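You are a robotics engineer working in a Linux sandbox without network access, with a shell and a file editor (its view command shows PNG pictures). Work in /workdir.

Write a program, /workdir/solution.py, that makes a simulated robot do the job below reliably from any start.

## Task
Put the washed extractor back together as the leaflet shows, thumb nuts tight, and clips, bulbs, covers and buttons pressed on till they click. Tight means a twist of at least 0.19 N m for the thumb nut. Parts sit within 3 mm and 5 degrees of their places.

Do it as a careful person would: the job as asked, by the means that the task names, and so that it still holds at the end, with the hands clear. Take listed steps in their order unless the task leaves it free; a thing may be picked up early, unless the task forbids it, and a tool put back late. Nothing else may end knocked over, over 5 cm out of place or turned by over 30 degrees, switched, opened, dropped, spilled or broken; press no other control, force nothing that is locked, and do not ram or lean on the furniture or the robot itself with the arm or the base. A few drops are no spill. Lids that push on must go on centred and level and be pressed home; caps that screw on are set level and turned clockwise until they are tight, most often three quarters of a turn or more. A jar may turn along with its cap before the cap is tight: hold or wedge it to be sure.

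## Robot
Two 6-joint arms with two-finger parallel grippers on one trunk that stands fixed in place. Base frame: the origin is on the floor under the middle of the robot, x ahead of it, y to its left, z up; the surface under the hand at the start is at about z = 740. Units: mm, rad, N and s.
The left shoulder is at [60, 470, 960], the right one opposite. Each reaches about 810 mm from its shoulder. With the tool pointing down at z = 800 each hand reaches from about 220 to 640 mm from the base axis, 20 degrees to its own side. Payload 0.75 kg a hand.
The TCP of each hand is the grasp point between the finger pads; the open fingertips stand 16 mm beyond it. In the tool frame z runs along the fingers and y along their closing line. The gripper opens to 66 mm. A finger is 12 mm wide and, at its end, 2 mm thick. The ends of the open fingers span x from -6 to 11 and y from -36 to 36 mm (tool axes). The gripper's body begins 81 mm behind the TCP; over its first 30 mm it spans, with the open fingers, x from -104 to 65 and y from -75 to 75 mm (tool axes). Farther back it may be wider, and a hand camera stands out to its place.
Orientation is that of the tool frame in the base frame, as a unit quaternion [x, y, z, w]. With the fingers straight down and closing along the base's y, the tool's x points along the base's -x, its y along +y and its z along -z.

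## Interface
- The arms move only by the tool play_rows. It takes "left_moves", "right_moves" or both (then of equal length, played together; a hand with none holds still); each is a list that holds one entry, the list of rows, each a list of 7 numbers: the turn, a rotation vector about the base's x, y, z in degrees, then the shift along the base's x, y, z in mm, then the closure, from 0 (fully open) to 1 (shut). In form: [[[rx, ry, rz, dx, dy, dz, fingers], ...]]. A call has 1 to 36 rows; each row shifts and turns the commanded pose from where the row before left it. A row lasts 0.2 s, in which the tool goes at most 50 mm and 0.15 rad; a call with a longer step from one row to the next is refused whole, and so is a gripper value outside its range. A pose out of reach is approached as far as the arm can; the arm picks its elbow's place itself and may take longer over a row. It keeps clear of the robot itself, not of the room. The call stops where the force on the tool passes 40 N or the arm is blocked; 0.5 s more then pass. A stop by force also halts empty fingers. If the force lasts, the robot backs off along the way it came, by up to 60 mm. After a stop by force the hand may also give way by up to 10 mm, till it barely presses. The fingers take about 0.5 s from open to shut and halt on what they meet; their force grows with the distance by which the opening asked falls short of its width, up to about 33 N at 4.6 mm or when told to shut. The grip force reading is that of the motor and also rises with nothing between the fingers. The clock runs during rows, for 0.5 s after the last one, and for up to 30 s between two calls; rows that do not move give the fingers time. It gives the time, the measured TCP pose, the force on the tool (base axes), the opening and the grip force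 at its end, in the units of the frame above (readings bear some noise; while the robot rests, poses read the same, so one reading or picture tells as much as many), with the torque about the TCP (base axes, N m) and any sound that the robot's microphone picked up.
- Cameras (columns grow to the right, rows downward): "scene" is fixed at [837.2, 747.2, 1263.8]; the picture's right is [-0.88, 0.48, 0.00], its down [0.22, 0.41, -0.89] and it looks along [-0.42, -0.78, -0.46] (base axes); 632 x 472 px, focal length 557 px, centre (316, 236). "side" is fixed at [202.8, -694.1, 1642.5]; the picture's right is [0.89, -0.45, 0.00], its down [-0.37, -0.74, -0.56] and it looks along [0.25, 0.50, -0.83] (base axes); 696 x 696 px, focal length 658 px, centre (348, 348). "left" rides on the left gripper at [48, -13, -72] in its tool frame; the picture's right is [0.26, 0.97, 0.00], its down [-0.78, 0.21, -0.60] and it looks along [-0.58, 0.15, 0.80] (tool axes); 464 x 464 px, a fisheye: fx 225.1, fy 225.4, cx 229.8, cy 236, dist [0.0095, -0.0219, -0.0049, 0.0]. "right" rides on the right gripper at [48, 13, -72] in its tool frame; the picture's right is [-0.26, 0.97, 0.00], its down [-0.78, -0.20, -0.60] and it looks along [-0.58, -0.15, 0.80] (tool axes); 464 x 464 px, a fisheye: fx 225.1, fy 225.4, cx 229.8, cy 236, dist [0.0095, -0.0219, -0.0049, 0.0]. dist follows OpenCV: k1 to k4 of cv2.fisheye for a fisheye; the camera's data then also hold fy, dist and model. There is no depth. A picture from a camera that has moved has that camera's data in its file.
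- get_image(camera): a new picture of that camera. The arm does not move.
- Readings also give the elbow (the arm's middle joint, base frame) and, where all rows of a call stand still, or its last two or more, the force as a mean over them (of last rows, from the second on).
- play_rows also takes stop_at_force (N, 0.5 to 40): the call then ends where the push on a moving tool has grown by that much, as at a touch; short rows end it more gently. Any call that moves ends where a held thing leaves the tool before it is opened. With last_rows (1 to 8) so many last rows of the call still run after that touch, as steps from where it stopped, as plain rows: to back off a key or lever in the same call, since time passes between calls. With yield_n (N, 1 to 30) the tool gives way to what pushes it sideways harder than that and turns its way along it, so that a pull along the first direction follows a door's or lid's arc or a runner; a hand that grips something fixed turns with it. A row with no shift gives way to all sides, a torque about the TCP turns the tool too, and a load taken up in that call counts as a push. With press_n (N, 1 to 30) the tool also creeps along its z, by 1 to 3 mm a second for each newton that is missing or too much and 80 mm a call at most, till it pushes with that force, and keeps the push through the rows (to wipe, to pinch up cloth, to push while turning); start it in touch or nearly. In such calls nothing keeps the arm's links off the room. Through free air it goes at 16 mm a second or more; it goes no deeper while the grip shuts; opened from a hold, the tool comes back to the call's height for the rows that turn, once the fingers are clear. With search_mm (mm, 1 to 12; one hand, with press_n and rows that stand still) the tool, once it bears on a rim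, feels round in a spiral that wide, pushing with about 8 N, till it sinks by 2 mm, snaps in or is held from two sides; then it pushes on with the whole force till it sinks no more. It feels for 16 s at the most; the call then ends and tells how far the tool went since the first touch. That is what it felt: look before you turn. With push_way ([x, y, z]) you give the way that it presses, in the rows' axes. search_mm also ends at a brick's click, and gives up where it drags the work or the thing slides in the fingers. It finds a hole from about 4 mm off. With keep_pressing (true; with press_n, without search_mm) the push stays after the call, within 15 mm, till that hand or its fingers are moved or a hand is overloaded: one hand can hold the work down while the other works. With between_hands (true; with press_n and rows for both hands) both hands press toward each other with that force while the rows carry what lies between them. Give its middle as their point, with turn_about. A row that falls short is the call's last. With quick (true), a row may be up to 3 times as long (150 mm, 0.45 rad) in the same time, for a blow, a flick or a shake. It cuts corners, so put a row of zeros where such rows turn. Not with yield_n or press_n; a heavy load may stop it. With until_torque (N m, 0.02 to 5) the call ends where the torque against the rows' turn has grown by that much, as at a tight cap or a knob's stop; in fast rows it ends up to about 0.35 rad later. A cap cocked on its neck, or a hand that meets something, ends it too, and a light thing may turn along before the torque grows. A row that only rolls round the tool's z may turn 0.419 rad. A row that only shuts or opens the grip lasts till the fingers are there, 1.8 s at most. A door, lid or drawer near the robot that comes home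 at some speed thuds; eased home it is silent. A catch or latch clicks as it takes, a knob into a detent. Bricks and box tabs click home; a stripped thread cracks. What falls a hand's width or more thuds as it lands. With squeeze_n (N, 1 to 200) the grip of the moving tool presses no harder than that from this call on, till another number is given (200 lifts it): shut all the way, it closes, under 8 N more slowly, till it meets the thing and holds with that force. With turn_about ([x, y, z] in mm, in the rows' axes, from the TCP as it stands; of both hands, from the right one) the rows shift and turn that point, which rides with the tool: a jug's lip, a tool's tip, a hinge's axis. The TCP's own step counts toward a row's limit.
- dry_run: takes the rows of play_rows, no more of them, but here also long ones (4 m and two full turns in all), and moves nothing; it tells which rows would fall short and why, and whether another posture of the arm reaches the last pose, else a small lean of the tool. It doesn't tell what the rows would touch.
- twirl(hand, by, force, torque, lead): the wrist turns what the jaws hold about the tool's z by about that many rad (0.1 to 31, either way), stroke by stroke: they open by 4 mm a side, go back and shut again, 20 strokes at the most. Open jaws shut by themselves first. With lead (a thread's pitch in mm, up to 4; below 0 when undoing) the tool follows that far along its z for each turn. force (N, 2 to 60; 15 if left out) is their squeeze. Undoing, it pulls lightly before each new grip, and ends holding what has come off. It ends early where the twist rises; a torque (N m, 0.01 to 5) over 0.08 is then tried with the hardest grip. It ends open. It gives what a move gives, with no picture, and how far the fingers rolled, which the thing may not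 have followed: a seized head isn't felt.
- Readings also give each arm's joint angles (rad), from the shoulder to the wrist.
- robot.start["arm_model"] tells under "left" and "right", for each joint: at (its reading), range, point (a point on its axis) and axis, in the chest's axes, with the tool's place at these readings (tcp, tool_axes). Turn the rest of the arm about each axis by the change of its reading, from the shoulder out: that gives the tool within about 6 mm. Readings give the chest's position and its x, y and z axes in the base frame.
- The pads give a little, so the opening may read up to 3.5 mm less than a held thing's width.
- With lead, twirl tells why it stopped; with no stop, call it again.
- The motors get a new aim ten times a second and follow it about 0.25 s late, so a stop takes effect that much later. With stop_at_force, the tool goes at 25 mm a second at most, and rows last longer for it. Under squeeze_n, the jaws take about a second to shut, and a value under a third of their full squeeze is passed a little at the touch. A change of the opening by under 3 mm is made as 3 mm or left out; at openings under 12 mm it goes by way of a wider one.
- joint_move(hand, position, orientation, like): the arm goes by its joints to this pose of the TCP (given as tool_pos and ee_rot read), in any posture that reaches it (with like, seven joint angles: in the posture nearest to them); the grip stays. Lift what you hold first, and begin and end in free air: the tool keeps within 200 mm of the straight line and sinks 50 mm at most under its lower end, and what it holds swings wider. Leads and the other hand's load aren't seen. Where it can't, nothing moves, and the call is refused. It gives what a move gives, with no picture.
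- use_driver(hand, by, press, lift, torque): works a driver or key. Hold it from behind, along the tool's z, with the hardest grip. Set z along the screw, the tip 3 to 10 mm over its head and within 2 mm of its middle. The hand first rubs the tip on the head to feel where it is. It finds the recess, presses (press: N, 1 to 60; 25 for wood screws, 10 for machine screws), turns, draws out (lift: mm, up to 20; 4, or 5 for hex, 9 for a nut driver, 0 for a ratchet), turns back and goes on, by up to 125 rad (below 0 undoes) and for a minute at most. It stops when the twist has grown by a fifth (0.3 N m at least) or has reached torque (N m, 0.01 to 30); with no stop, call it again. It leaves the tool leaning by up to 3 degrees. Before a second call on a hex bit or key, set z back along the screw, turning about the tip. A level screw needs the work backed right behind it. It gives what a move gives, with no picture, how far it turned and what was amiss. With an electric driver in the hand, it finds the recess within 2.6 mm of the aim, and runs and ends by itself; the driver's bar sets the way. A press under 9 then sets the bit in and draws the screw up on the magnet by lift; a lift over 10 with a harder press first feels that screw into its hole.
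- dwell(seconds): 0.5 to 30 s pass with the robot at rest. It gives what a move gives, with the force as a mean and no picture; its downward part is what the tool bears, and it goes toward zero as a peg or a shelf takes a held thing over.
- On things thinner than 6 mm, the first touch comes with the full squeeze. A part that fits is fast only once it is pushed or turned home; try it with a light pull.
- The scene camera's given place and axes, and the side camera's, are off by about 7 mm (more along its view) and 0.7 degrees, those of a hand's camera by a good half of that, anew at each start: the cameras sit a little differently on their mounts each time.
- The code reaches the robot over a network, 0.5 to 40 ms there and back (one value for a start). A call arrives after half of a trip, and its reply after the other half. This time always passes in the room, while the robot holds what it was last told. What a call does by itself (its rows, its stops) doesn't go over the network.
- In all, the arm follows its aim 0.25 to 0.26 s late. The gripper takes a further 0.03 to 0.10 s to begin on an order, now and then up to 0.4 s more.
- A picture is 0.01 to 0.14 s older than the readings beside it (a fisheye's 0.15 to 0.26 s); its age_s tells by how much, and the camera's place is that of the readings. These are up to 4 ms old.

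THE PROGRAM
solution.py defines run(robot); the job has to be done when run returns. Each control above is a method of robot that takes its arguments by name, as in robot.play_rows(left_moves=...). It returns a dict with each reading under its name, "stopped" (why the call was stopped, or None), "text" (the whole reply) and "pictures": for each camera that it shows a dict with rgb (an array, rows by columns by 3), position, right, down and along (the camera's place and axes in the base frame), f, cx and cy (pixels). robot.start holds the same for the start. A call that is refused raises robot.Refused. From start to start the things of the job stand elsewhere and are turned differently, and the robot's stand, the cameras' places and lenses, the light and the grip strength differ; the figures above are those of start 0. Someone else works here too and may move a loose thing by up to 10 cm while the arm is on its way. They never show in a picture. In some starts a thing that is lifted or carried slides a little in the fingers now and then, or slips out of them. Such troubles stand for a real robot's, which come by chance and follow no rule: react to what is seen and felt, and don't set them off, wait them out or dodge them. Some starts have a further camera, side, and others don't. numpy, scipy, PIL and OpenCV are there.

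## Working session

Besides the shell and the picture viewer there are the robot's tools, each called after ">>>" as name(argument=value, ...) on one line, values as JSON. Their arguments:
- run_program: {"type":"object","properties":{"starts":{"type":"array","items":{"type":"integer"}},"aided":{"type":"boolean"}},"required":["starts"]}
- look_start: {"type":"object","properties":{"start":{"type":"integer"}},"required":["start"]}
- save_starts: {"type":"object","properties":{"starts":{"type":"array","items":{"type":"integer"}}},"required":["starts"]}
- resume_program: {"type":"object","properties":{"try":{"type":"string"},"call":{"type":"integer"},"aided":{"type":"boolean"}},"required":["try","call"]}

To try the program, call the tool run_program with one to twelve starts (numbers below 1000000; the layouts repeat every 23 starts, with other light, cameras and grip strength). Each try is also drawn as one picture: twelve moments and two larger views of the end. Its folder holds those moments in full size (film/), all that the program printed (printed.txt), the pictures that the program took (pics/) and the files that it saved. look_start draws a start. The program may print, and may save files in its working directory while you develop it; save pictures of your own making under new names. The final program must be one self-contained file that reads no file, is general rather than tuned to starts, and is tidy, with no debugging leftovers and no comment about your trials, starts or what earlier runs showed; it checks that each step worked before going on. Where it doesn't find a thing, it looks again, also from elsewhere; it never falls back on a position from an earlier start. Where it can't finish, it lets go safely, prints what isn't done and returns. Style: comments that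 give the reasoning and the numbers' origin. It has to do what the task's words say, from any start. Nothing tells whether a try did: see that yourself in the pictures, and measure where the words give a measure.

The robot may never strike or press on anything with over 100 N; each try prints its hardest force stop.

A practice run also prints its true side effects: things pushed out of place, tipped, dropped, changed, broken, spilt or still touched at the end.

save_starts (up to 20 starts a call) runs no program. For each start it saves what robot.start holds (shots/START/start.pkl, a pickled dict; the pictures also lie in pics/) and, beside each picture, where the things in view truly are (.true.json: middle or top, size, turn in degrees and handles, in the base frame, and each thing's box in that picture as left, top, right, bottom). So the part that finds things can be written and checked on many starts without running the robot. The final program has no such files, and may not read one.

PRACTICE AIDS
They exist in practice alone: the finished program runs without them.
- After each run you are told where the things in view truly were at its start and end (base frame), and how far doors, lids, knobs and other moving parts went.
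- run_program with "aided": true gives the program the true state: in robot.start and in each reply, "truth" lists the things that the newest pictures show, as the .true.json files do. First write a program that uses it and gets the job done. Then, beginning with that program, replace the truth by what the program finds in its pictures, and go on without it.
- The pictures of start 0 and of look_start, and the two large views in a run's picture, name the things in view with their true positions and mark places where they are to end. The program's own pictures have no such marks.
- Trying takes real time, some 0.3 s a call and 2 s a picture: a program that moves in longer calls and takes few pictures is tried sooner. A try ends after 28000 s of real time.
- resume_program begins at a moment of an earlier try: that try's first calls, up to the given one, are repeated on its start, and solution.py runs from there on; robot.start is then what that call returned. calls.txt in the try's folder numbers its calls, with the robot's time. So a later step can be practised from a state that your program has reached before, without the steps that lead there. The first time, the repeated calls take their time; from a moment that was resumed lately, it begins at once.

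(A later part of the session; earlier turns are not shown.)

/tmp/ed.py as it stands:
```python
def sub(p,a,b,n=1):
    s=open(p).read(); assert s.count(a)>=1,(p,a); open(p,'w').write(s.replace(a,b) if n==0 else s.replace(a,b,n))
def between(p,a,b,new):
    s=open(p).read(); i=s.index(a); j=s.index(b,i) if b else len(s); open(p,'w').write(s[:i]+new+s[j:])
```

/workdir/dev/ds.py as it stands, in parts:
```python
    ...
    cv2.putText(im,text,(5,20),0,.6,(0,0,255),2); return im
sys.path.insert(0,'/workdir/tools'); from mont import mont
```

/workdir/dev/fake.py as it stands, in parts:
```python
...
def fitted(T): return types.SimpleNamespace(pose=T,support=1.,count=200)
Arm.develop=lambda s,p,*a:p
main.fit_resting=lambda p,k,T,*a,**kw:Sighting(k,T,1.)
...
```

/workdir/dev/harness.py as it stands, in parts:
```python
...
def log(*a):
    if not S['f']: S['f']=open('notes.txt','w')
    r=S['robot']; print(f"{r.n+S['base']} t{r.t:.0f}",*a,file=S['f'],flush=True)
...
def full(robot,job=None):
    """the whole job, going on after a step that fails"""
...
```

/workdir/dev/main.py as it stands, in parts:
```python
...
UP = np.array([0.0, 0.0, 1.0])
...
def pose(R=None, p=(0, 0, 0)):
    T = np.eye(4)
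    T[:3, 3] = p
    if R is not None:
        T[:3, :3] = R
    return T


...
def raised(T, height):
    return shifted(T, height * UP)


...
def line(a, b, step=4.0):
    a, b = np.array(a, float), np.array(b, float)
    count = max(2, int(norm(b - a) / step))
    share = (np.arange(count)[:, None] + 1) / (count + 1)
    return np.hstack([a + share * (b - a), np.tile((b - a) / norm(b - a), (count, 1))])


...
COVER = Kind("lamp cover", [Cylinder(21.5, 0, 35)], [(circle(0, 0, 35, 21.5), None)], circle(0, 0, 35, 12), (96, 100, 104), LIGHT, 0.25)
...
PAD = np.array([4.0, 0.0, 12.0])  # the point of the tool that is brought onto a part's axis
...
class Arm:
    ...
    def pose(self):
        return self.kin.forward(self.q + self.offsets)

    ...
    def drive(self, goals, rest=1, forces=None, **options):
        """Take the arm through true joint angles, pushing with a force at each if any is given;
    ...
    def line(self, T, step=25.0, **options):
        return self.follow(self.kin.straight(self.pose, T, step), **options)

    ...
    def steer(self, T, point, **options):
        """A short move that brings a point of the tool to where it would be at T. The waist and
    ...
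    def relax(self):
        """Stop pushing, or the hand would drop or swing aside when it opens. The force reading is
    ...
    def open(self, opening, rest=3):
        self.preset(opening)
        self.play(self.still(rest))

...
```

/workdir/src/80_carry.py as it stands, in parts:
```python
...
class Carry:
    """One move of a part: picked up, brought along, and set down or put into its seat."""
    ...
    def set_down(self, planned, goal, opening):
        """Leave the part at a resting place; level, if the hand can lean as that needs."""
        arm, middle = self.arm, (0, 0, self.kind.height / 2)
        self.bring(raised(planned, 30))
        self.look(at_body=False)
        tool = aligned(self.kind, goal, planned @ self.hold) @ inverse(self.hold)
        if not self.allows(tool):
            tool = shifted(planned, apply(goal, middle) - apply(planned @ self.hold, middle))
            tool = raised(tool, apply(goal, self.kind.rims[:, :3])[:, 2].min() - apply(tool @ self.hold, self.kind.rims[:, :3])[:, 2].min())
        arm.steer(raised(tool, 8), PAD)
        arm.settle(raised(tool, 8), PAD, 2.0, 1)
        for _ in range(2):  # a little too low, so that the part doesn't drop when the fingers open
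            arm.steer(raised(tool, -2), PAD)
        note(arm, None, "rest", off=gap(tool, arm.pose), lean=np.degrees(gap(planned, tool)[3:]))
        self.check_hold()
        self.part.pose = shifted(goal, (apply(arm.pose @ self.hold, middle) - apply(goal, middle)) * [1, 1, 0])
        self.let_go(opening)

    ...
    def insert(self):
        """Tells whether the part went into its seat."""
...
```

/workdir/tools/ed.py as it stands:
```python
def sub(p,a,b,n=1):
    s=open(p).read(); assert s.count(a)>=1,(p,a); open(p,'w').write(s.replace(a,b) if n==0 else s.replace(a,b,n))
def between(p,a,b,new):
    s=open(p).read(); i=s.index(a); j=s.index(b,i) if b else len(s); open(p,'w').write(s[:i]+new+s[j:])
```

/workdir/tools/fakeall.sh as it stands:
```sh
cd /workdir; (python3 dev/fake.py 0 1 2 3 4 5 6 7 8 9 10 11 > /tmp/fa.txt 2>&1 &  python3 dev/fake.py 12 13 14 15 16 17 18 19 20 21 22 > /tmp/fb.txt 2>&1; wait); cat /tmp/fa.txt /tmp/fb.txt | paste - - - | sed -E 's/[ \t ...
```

```bash
cd /workdir && for r in runs/02[48]_*; do if grep -q SLIDE $r/notes.txt; then echo "== $r"; awk '/SLIDE/{printf "%s ",$0; n=0;b=0} / pull /{n++} /was blocked/{b++} / slid /{print "| pulls",n,"blocked",b,"|",$5,$6,$7,$8,$9}' $r/notes.txt | sed 's/ t[0-9]* - / /' ; fi; done; grep -n "def way_to_pull" -A40 src/72_planner.py
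```

```text
== runs/024_start146
790 SLIDE  shift=[-38.6 -10.4 0.0] | pulls 13 blocked 0 | off=[-37.0 -19.3 0.2] yaw=5.67 
1556 SLIDE  shift=[30.9 15.4 -0.0] | pulls 14 blocked 0 | off=[-6.2 -5.0 -0.7] yaw=5.95 
== runs/024_start147
759 SLIDE  shift=[-111.1 29.8 0.0] | pulls 29 blocked 7 | off=[-114.1 29.3 0.0] yaw=-86.97 
1633 SLIDE  shift=[108.1 -27.1 -0.0] | pulls 29 blocked 1 | off=[-5.5 -0.9 0.2] yaw=-86.06 
== runs/024_start148
856 SLIDE  shift=[-111.1 -29.8 0.0] | pulls 29 blocked 0 | off=[-105.7 -27.0 1.8] yaw=-91.99 
1728 SLIDE  shift=[96.9 23.5 -0.0] | pulls 25 blocked 0 | off=[-3.7 -8.1 1.2] yaw=-93.41 
== runs/024_start150
850 SLIDE  shift=[-85.0 0.0 0.0] 861 t1210 - SLIDE  shift=[-115.0 0.0 0.0] | pulls 67 blocked 55 | off=[-98.2 3.7 0.2] yaw=-92.30 
1736 SLIDE  shift=[92.0 -5.3 -0.0] | pulls 24 blocked 0 | off=[-4.8 -3.2 -0.1] yaw=-92.31 
== runs/024_start154
820 SLIDE  shift=[-114.0 -15.0 0.0] | pulls 28 blocked 0 | off=[-114.1 -11.8 1.3] yaw=-91.44 
1655 SLIDE  shift=[106.8 11.7 -0.0] | pulls 27 blocked 0 | off=[-7.2 -2.2 0.9] yaw=-93.58 
== runs/024_start155
737 SLIDE  shift=[-114.0 15.0 0.0] | pulls 29 blocked 0 | off=[-113.1 13.1 0.4] yaw=-85.76 
1518 SLIDE  shift=[115.0 -1.4 -0.0] | pulls 29 blocked 0 | off=[-6.4 -2.6 0.1] yaw=-89.46 
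== runs/024_start157
932 SLIDE  shift=[-70.0 0.0 0.0] | pulls 18 blocked 0 | off=[-74.4 -2.4 0.6] yaw=-93.34 
1366 SLIDE  shift=[69.1 4.3 -0.0] | pulls 20 blocked 0 | off=[-5.0 -6.2 0.2] yaw=-93.79 
== runs/024_start158
823 SLIDE  shift=[-114.0 15.0 0.0] | pulls 67 blocked 50 | off=[-108.4 8.2 0.1] yaw=-91.96 
1664 SLIDE  shift=[103.1 -7.7 -0.0] | pulls 33 blocked 25 | off=[-9.5 -1.9 0.1] yaw=-92.67 
== runs/024_start160
731 SLIDE  shift=[-100.0 0.0 0.0] | pulls 25 blocked 0 | off=[-104.0 0.5 0.7] yaw=-88.20 
1504 SLIDE  shift=[106.7 6.2 -0.0] | pulls 28 blocked 0 | off=[-7.7 -11.5 0.1] yaw=-92.80 
== runs/028_start165
1342 SLIDE  shift=[-85.0 0.0 0.0] | pulls 52 blocked 41 | off=[-69.1 10.9 0.0] yaw=-86.83 
1708 SLIDE  shift=[63.3 -12.6 -0.0] | pulls 18 blocked 0 | off=[-5.0 0.9 0.3] yaw=-85.67 
== runs/028_start167
1127 SLIDE  shift=[-67.6 -18.1 0.0] | pulls 21 blocked 0 | off=[-69.7 -8.8 1.3] yaw=-89.68 
1469 SLIDE  shift=[63.4 8.3 -0.0] | pulls 19 blocked 0 | off=[-3.3 -2.5 0.5] yaw=-91.46 
== runs/028_start169
733 SLIDE  shift=[-50.8 -21.0 0.0] | pulls 17 blocked 0 | off=[-41.9 -26.9 0.4] yaw=6.59 
1843 SLIDE  shift=[36.7 22.8 -0.0] | pulls 15 blocked 0 | off=[-7.6 -2.1 0.4] yaw=6.94 
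== runs/028_start174
790 SLIDE  shift=[-70.0 0.0 0.0] | pulls 20 blocked 0 | off=[-72.2 2.5 -0.5] yaw=-89.74 
1697 SLIDE  shift=[67.6 -4.5 0.0] | pulls 19 blocked 0 | off=[-4.7 0.4 -0.8] yaw=-88.40 
== runs/028_start175
664 SLIDE  shift=[-54.5 -7.2 0.0] | pulls 16 blocked 0 | off=[-49.5 -4.4 1.1] yaw=-88.44 
1544 SLIDE  shift=[39.8 1.8 -0.0] | pulls 14 blocked 0 | off=[-7.0 -2.5 0.3] yaw=-88.59 
== runs/028_start176
1324 SLIDE  shift=[-54.5 -7.2 0.0] | pulls 17 blocked 0 | off=[-53.8 -11.3 0.6] yaw=-91.93 
1646 SLIDE  shift=[48.3 11.0 -0.0] | pulls 16 blocked 0 | off=[-7.2 -9.1 0.2] yaw=-92.88 
240:def way_to_pull(scene, arms, steps):
241-    """How far and which way to pull the body toward the robot, so that far seats come nearer and
242-    the hand gets at what lies behind it; None if the steps to come gain little by that."""
243-    plans = [plan for seats in steps if seats for plan in share_out(scene, arms, seats)[0]]
244-    hard = [plan for plan in plans if max(easiest(plan.picks), easiest(plan.places)) > 115]  # at the very end of the reach, or hemmed in
245-
246-    def burden(trial):
247-        """A nut counts double: it has to be turned down as well."""
248-        return sum(min((Planner(trial, arms, plan.part, plan.seat) if plan.part in trial.loose else plan).estimate, 500) * (1 + (plan.kind is NUT)) for plan in hard)
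249-
250-    def leeway(T):
251-        return min((TRAY.beside(apply(inverse(tray) @ T, TOP_EDGES[:, :3])).min() for tray in scene.ground.trays), default=99)
252-
253-    best, found = burden(scene) - 25, None
254-    for length, heading in itertools.product(range(30, 106, 15), np.arange(150, 211, 7.5) * DEG):
255-        shift = (length + 10) * toward(heading)  # the pull may end short
256-        poses, trial = lane(scene.body, shift), copy.copy(scene)
257-        blockers = in_lane(scene.loose, scene.body, shift)
258-        trial.body, trial.loose = shifted(scene.body, length * toward(heading)), [p for p in scene.loose if p not in blockers]
259-        cost = 0.4 * length + 10 * len(blockers) + 2 * max(0, 20 - min(map(leeway, poses)))
260-        off_table = apply(poses[-1], BODY[0].rim(0)[:, :3])[:, 0].min() < max(225, scene.ground.front - 40)
261-        if cost < best and not off_table and min(map(leeway, poses)) > min(3, leeway(scene.body) - 2):
262-            cost += burden(trial)
263-            if cost < best:
264-                best, found = cost, shift
265-    return found
266-
267-
268-class Sweep:
269-    """The headings (degrees) between which an arm can turn a nut with one tilt of the hand."""
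270-    OPENING = 36
271-    PLUMB = 1.08  # at this tilt the wrist stands over the nut, so that the last joint alone turns
272-
273-    def __init__(self, arm, tilt, headings, cost):
274-        self.arm, self.tilt, self.high, self.low = arm, tilt, headings[-1], headings[0]
275-        self.cost = cost + 3000 / (self.high - self.low)  # short strokes are many strokes
276-
277-
278-def sweeps(arm, tilt, ends, obstacles):
279-    """Every stretch of headings over which the hand can hold a nut at both ends of its way."""
280-    bearing, (points, wanted), run = arm.kin.bearing(ends[0][:3, 3]) / DEG, hand_cloud(Sweep.OPENING), []
```

```bash
cd /workdir && cat > /tmp/e3.py <<'EOF'
import sys; sys.path.insert(0,'/workdir/tools')
from ed import *
sub('src/80_carry.py','''            arm.steer(raised(tool, -2), PAD)
''','''            if arm.force[2] < 10:
                arm.steer(raised(tool, -2), PAD)
''')
EOF
python3 /tmp/e3.py; cat >> dev/inject.py <<'EOF'
def shove(robot,share=0.3):
    """lets go of the first cover with the command far to one side, as happened by itself, so that its bulb pops"""
    rng=np.random.default_rng(int(abs(robot.start['left_tool_pos'][0]*1000+robot.start['right_tool_pos'][1]*77)))
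    if rng.random()>share: return
    let_go=Carry.let_go
    def let_go2(s,opening):
        if s.kind is not COVER or not s.clicked: return let_go(s,opening)
        Carry.let_go=let_go; a=s.arm; a.relax(); y=a.pose[:3,1]*[1,1,0]; a.drive([a.q+a.offsets]*3,2,np.linspace(0,13*y-4*UP,4)[1:]); log('SHOVE',a.force)
        a.open(opening); a.line(raised(a.pose,35))
    Carry.let_go=let_go2
EOF
cat dev/solution_full.py; bash tools/build.sh; time bash tools/fakeall.sh
```

```text
import sys; sys.path.insert(0,'/workdir/dev')
from harness import *
def run(robot): full(robot)
0 END ["'Sighting' object has no attribute 'misfit'", "'Sighting' object has no attribute 'misfit'", "'Sighting' object has no attribute 'misfit'", "'Sighting' object has no attribute 'misfit'", "'Sighting' object has no attribute 'misfit'", "'Sighting' object has no attribute 'misfit'", "'Sighting' object has no attribute 'misfit'", "'Sighting' object has no attribute 'misfit'", "'Sighting' object has no attribute 'misfit'", "'Sighting' object has no attribute 'misfit'", "'Sighting' object has no attribute 'misfit'", "'Sighting' object has no attribute 'misfit'", "'Sighting' object has no attribute 'misfit'"] sim 0 cpu 1  0 moves 
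1 END ["'Sighting' object has no attribute 'misfit'", "'Sighting' object has no attribute 'misfit'", "'Sighting' object has no attribute 'misfit'", "'Sighting' object has no attribute 'misfit'", "'Sighting' object has no attribute 'misfit'", "'Sighting' object has no attribute 'misfit'", "'Sighting' object has no attribute 'misfit'", "'Sighting' object has no attribute 'misfit'", "'Sighting' object has no attribute 'misfit'", "'Sighting' object has no attribute 'misfit'", "'Sighting' object has no attribute 'misfit'", "'Sighting' object has no attribute 'misfit'", "'Sighting' object has no attribute 'misfit'"] sim 0 cpu 1  0 moves 
2 END ["'Sighting' object has no attribute 'misfit'", "'Sighting' object has no attribute 'misfit'", "'Sighting' object has no attribute 'misfit'", "'Sighting' object has no attribute 'misfit'", "'Sighting' object has no attribute 'misfit'", "'Sighting' object has no attribute 'misfit'", "'Sighting' object has no attribute 'misfit'", "'Sighting' object has no attribute 'misfit'", "'Sighting' object has no attribute 'misfit'", "'Sighting' object has no attribute 'misfit'", "'Sighting' object has no attribute 'misfit'", "'Sighting' object has no attribute 'misfit'", "'Sighting' object has no attribute 'misfit'"] sim 0 cpu 1  0 moves 
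3 END ["'Sighting' object has no attribute 'misfit'", "'Sighting' object has no attribute 'misfit'", "'Sighting' object has no attribute 'misfit'", "'Sighting' object has no attribute 'misfit'", "'Sighting' object has no attribute 'misfit'", "'Sighting' object has no attribute 'misfit'", "'Sighting' object has no attribute 'misfit'", "'Sighting' object has no attribute 'misfit'", "'Sighting' object has no attribute 'misfit'", "'Sighting' object has no attribute 'misfit'", "'Sighting' object has no attribute 'misfit'", "'Sighting' object has no attribute 'misfit'", "'Sighting' object has no attribute 'misfit'"] sim 0 cpu 1  0 moves 
4 END ["'Sighting' object has no attribute 'misfit'", "'Sighting' object has no attribute 'misfit'", "'Sighting' object has no attribute 'misfit'", "'Sighting' object has no attribute 'misfit'", "'Sighting' object has no attribute 'misfit'", "'Sighting' object has no attribute 'misfit'", "'Sighting' object has no attribute 'misfit'", "'Sighting' object has no attribute 'misfit'", "'Sighting' object has no attribute 'misfit'", "'Sighting' object has no attribute 'misfit'", "'Sighting' object has no attribute 'misfit'", "'Sighting' object has no attribute 'misfit'", "'Sighting' object has no attribute 'misfit'"] sim 0 cpu 1  0 moves 
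5 END ["'Sighting' object has no attribute 'misfit'", "'Sighting' object has no attribute 'misfit'", "'Sighting' object has no attribute 'misfit'", "'Sighting' object has no attribute 'misfit'", "'Sighting' object has no attribute 'misfit'", "'Sighting' object has no attribute 'misfit'", "'Sighting' object has no attribute 'misfit'", "'Sighting' object has no attribute 'misfit'", "'Sighting' object has no attribute 'misfit'", "'Sighting' object has no attribute 'misfit'", "'Sighting' object has no attribute 'misfit'", "'Sighting' object has no attribute 'misfit'", "'Sighting' object has no attribute 'misfit'"] sim 0 cpu 1  0 moves 
6 END ["'Sighting' object has no attribute 'misfit'", "'Sighting' object has no attribute 'misfit'", "'Sighting' object has no attribute 'misfit'", "'Sighting' object has no attribute 'misfit'", "'Sighting' object has no attribute 'misfit'", "'Sighting' object has no attribute 'misfit'", "'Sighting' object has no attribute 'misfit'", "'Sighting' object has no attribute 'misfit'", "'Sighting' object has no attribute 'misfit'", "'Sighting' object has no attribute 'misfit'", "'Sighting' object has no attribute 'misfit'", "'Sighting' object has no attribute 'misfit'", "'Sighting' object has no attribute 'misfit'"] sim 0 cpu 1  0 moves 
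7 END ["'Sighting' object has no attribute 'misfit'", "'Sighting' object has no attribute 'misfit'", "'Sighting' object has no attribute 'misfit'", "'Sighting' object has no attribute 'misfit'", "'Sighting' object has no attribute 'misfit'", "'Sighting' object has no attribute 'misfit'", "'Sighting' object has no attribute 'misfit'", "'Sighting' object has no attribute 'misfit'", "'Sighting' object has no attribute 'misfit'", "'Sighting' object has no attribute 'misfit'", "'Sighting' object has no attribute 'misfit'", "'Sighting' object has no attribute 'misfit'", "'Sighting' object has no attribute 'misfit'"] sim 0 cpu 1  0 moves 
8 END ["'Sighting' object has no attribute 'misfit'", "'Sighting' object has no attribute 'misfit'", "'Sighting' object has no attribute 'misfit'", "'Sighting' object has no attribute 'misfit'", "'Sighting' object has no attribute 'misfit'", "'Sighting' object has no attribute 'misfit'", "'Sighting' object has no attribute 'misfit'", "'Sighting' object has no attribute 'misfit'", "'Sighting' object has no attribute 'misfit'", "'Sighting' object has no attribute 'misfit'", "'Sighting' object has no attribute 'misfit'", "'Sighting' object has no attribute 'misfit'", "'Sighting' object has no attribute 'misfit'"] sim 0 cpu 1  0 moves 
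9 END ["'Sighting' object has no attribute 'misfit'", "'Sighting' object has no attribute 'misfit'", "'Sighting' object has no attribute 'misfit'", "'Sighting' object has no attribute 'misfit'", "'Sighting' object has no attribute 'misfit'", "'Sighting' object has no attribute 'misfit'", "'Sighting' object has no attribute 'misfit'", "'Sighting' object has no attribute 'misfit'", "'Sighting' object has no attribute 'misfit'", "'Sighting' object has no attribute 'misfit'", "'Sighting' object has no attribute 'misfit'", "'Sighting' object has no attribute 'misfit'", "'Sighting' object has no attribute 'misfit'"] sim 0 cpu 1  0 moves 
10 END ["'Sighting' object has no attribute 'misfit'", "'Sighting' object has no attribute 'misfit'", "'Sighting' object has no attribute 'misfit'", "'Sighting' object has no attribute 'misfit'", "'Sighting' object has no attribute 'misfit'", "'Sighting' object has no attribute 'misfit'", "'Sighting' object has no attribute 'misfit'", "'Sighting' object has no attribute 'misfit'", "'Sighting' object has no attribute 'misfit'", "'Sighting' object has no attribute 'misfit'", "'Sighting' object has no attribute 'misfit'", "'Sighting' object has no attribute 'misfit'", "'Sighting' object has no attribute 'misfit'"] sim 0 cpu 1  0 moves 
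11 END ["'Sighting' object has no attribute 'misfit'", "'Sighting' object has no attribute 'misfit'", "'Sighting' object has no attribute 'misfit'", "'Sighting' object has no attribute 'misfit'", "'Sighting' object has no attribute 'misfit'", "'Sighting' object has no attribute 'misfit'", "'Sighting' object has no attribute 'misfit'", "'Sighting' object has no attribute 'misfit'", "'Sighting' object has no attribute 'misfit'", "'Sighting' object has no attribute 'misfit'", "'Sighting' object has no attribute 'misfit'", "'Sighting' object has no attribute 'misfit'", "'Sighting' object has no attribute 'misfit'"] sim 0 cpu 1  0 moves 
12 END ["'Sighting' object has no attribute 'misfit'", "'Sighting' object has no attribute 'misfit'", "'Sighting' object has no attribute 'misfit'", "'Sighting' object has no attribute 'misfit'", "'Sighting' object has no attribute 'misfit'", "'Sighting' object has no attribute 'misfit'", "'Sighting' object has no attribute 'misfit'", "'Sighting' object has no attribute 'misfit'", "'Sighting' object has no attribute 'misfit'", "'Sighting' object has no attribute 'misfit'", "'Sighting' object has no attribute 'misfit'", "'Sighting' object has no attribute 'misfit'", "'Sighting' object has no attribute 'misfit'"] sim 0 cpu 1  0 moves 
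13 END ["'Sighting' object has no attribute 'misfit'", "'Sighting' object has no attribute 'misfit'", "'Sighting' object has no attribute 'misfit'", "'Sighting' object has no attribute 'misfit'", "'Sighting' object has no attribute 'misfit'", "'Sighting' object has no attribute 'misfit'", "'Sighting' object has no attribute 'misfit'", "'Sighting' object has no attribute 'misfit'", "'Sighting' object has no attribute 'misfit'", "'Sighting' object has no attribute 'misfit'", "'Sighting' object has no attribute 'misfit'", "'Sighting' object has no attribute 'misfit'", "'Sighting' object has no attribute 'misfit'"] sim 0 cpu 1  0 moves 
14 END ["'Sighting' object has no attribute 'misfit'", "'Sighting' object has no attribute 'misfit'", "'Sighting' object has no attribute 'misfit'", "'Sighting' object has no attribute 'misfit'", "'Sighting' object has no attribute 'misfit'", "'Sighting' object has no attribute 'misfit'", "'Sighting' object has no attribute 'misfit'", "'Sighting' object has no attribute 'misfit'", "'Sighting' object has no attribute 'misfit'", "'Sighting' object has no attribute 'misfit'", "'Sighting' object has no attribute 'misfit'", "'Sighting' object has no attribute 'misfit'", "'Sighting' object has no attribute 'misfit'"] sim 0 cpu 1  0 moves 
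15 END ["'Sighting' object has no attribute 'misfit'", "'Sighting' object has no attribute 'misfit'", "'Sighting' object has no attribute 'misfit'", "'Sighting' object has no attribute 'misfit'", "'Sighting' object has no attribute 'misfit'", "'Sighting' object has no attribute 'misfit'", "'Sighting' object has no attribute 'misfit'", "'Sighting' object has no attribute 'misfit'", "'Sighting' object has no attribute 'misfit'", "'Sighting' object has no attribute 'misfit'", "'Sighting' object has no attribute 'misfit'", "'Sighting' object has no attribute 'misfit'", "'Sighting' object has no attribute 'misfit'"] sim 0 cpu 1  0 moves 
16 END ["'Sighting' object has no attribute 'misfit'", "'Sighting' object has no attribute 'misfit'", "'Sighting' object has no attribute 'misfit'", "'Sighting' object has no attribute 'misfit'", "'Sighting' object has no attribute 'misfit'", "'Sighting' object has no attribute 'misfit'", "'Sighting' object has no attribute 'misfit'", "'Sighting' object has no attribute 'misfit'", "'Sighting' object has no attribute 'misfit'", "'Sighting' object has no attribute 'misfit'", "'Sighting' object has no attribute 'misfit'", "'Sighting' object has no attribute 'misfit'", "'Sighting' object has no attribute 'misfit'"] sim 0 cpu 1  0 moves 
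17 END ["'Sighting' object has no attribute 'misfit'", "'Sighting' object has no attribute 'misfit'", "'Sighting' object has no attribute 'misfit'", "'Sighting' object has no attribute 'misfit'", "'Sighting' object has no attribute 'misfit'", "'Sighting' object has no attribute 'misfit'", "'Sighting' object has no attribute 'misfit'", "'Sighting' object has no attribute 'misfit'", "'Sighting' object has no attribute 'misfit'", "'Sighting' object has no attribute 'misfit'", "'Sighting' object has no attribute 'misfit'", "'Sighting' object has no attribute 'misfit'", "'Sighting' object has no attribute 'misfit'"] sim 0 cpu 1  0 moves 
18 END ["'Sighting' object has no attribute 'misfit'", "'Sighting' object has no attribute 'misfit'", "'Sighting' object has no attribute 'misfit'", "'Sighting' object has no attribute 'misfit'", "'Sighting' object has no attribute 'misfit'", "'Sighting' object has no attribute 'misfit'", "'Sighting' object has no attribute 'misfit'", "'Sighting' object has no attribute 'misfit'", "'Sighting' object has no attribute 'misfit'", "'Sighting' object has no attribute 'misfit'", "'Sighting' object has no attribute 'misfit'", "'Sighting' object has no attribute 'misfit'", "'Sighting' object has no attribute 'misfit'"] sim 0 cpu 1  0 moves 
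19 END ["'Sighting' object has no attribute 'misfit'", "'Sighting' object has no attribute 'misfit'", "'Sighting' object has no attribute 'misfit'", "'Sighting' object has no attribute 'misfit'", "'Sighting' object has no attribute 'misfit'", "'Sighting' object has no attribute 'misfit'", "'Sighting' object has no attribute 'misfit'", "'Sighting' object has no attribute 'misfit'", "'Sighting' object has no attribute 'misfit'", "'Sighting' object has no attribute 'misfit'", "'Sighting' object has no attribute 'misfit'", "'Sighting' object has no attribute 'misfit'", "'Sighting' object has no attribute 'misfit'"] sim 0 cpu 1  0 moves 
20 END ["'Sighting' object has no attribute 'misfit'", "'Sighting' object has no attribute 'misfit'", "'Sighting' object has no attribute 'misfit'", "'Sighting' object has no attribute 'misfit'", "'Sighting' object has no attribute 'misfit'", "'Sighting' object has no attribute 'misfit'", "'Sighting' object has no attribute 'misfit'", "'Sighting' object has no attribute 'misfit'", "'Sighting' object has no attribute 'misfit'", "'Sighting' object has no attribute 'misfit'", "'Sighting' object has no attribute 'misfit'", "'Sighting' object has no attribute 'misfit'", "'Sighting' object has no attribute 'misfit'"] sim 0 cpu 1  0 moves 
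21 END ["'Sighting' object has no attribute 'misfit'", "'Sighting' object has no attribute 'misfit'", "'Sighting' object has no attribute 'misfit'", "'Sighting' object has no attribute 'misfit'", "'Sighting' object has no attribute 'misfit'", "'Sighting' object has no attribute 'misfit'", "'Sighting' object has no attribute 'misfit'", "'Sighting' object has no attribute 'misfit'", "'Sighting' object has no attribute 'misfit'", "'Sighting' object has no attribute 'misfit'", "'Sighting' object has no attribute 'misfit'", "'Sighting' object has no attribute 'misfit'", "'Sighting' object has no attribute 'misfit'"] sim 0 cpu 1  0 moves 
22 END ["'Sighting' object has no attribute 'misfit'", "'Sighting' object has no attribute 'misfit'", "'Sighting' object has no attribute 'misfit'", "'Sighting' object has no attribute 'misfit'", "'Sighting' object has no attribute 'misfit'", "'Sighting' object has no attribute 'misfit'", "'Sighting' object has no attribute 'misfit'", "'Sighting' object has no attribute 'misfit'", "'Sighting' object has no attribute 'misfit'", "'Sighting' object has no attribute 'misfit'", "'Sighting' object has no attribute 'misfit'", "'Sighting' object has no attribute 'misfit'", "'Sighting' object has no attribute 'misfit'"] sim 0 cpu 1  0 moves 
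real	0m14.426s
user	0m27.079s
sys	0m0.164s
```

```bash
cd /workdir && sed -i 's/^Arm.develop=/Sighting.misfit=None\nArm.develop=/' dev/fake.py && time bash tools/fakeall.sh | cut -c1-150
```

```text
0  cpu 30  26 moves greas:l-35/-35c225
1  cpu 35  23 moves sweep36/75
2  cpu 28  24 moves sweep40/60
3  cpu 24  24 moves 
4  cpu 30  26 moves SLIDE[-84 11 0] SLIDE[76 -10 0] SLIDE[43 -5 0]
5  cpu 32  25 moves 
6  cpu 23  24 moves sweep40/75 SLIDE[-69 9 0] SLIDE[64 -8 0] SLIDE[31 -4 0]
7  cpu 24  29 moves 
8  cpu 27  27 moves SLIDE[-34 -20 0] SLIDE[30 17 0]
9  cpu 46  31 moves SLIDE[-111 29 0] SLIDE[103 -27 0] SLIDE[65 -17 0] SLIDE[28 -7 0]
10  cpu 28  26 moves SLIDE[-111 -29 0] SLIDE[107 28 0] SLIDE[83 22 0] SLIDE[58 15 0] SLIDE[35 9 0]
11  cpu 16  23 moves 
12  cpu 29  23 moves sweep32/75 SLIDE[-85 0 0] clip:r40/40c242 SLIDE[76 -0 0] SLIDE[37 -0 0]
13  cpu 25  27 moves SLIDE[-70 0 0] SLIDE[65 -0 0] SLIDE[31 -0 0]
14  cpu 34  27 moves SLIDE[-54 -7 0] SLIDE[51 6 0] SLIDE[24 3 0]
15  cpu 27  23 moves SLIDE[-54 -7 0] SLIDE[46 6 0]
16  cpu 29  25 moves sweep32/75 SLIDE[-114 -15 0] SLIDE[106 14 0] SLIDE[72 9 0] SLIDE[38 5 0]
17  cpu 36  29 moves SLIDE[-114 15 0] SLIDE[106 -14 0] SLIDE[73 -9 0] SLIDE[39 -5 0]
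18  cpu 35  25 moves 
19  cpu 32  29 moves SLIDE[-70 0 0] green:r40/40c243 SLIDE[63 0 0] SLIDE[36 0 0]
20  cpu 36  25 moves sweep32/75 SLIDE[-114 15 0] SLIDE[108 -14 0] SLIDE[67 -8 0] SLIDE[25 -3 0]
21  cpu 26  24 moves 
22  cpu 32  27 moves impel:l36/36>c466 SLIDE[-99 13 0] greas:l40/40c282 greas:r36/36c208 SLIDE[94 -12 0] SLIDE[61 -8 0] SLIDE[28 -3 0]
real	5m41.910s
user	11m13.238s
sys	0m0.479s
```

```bash
cd /workdir && cat > solution.py <<'EOF'
import sys; sys.path.insert(0,'/workdir/dev')
from harness import *
from inject import shove
def run(robot):
    shove(robot,0.3); full(robot)
EOF
rm -rf src_bak_029; cp -r src src_bak_029
```

```text
(no output)
```

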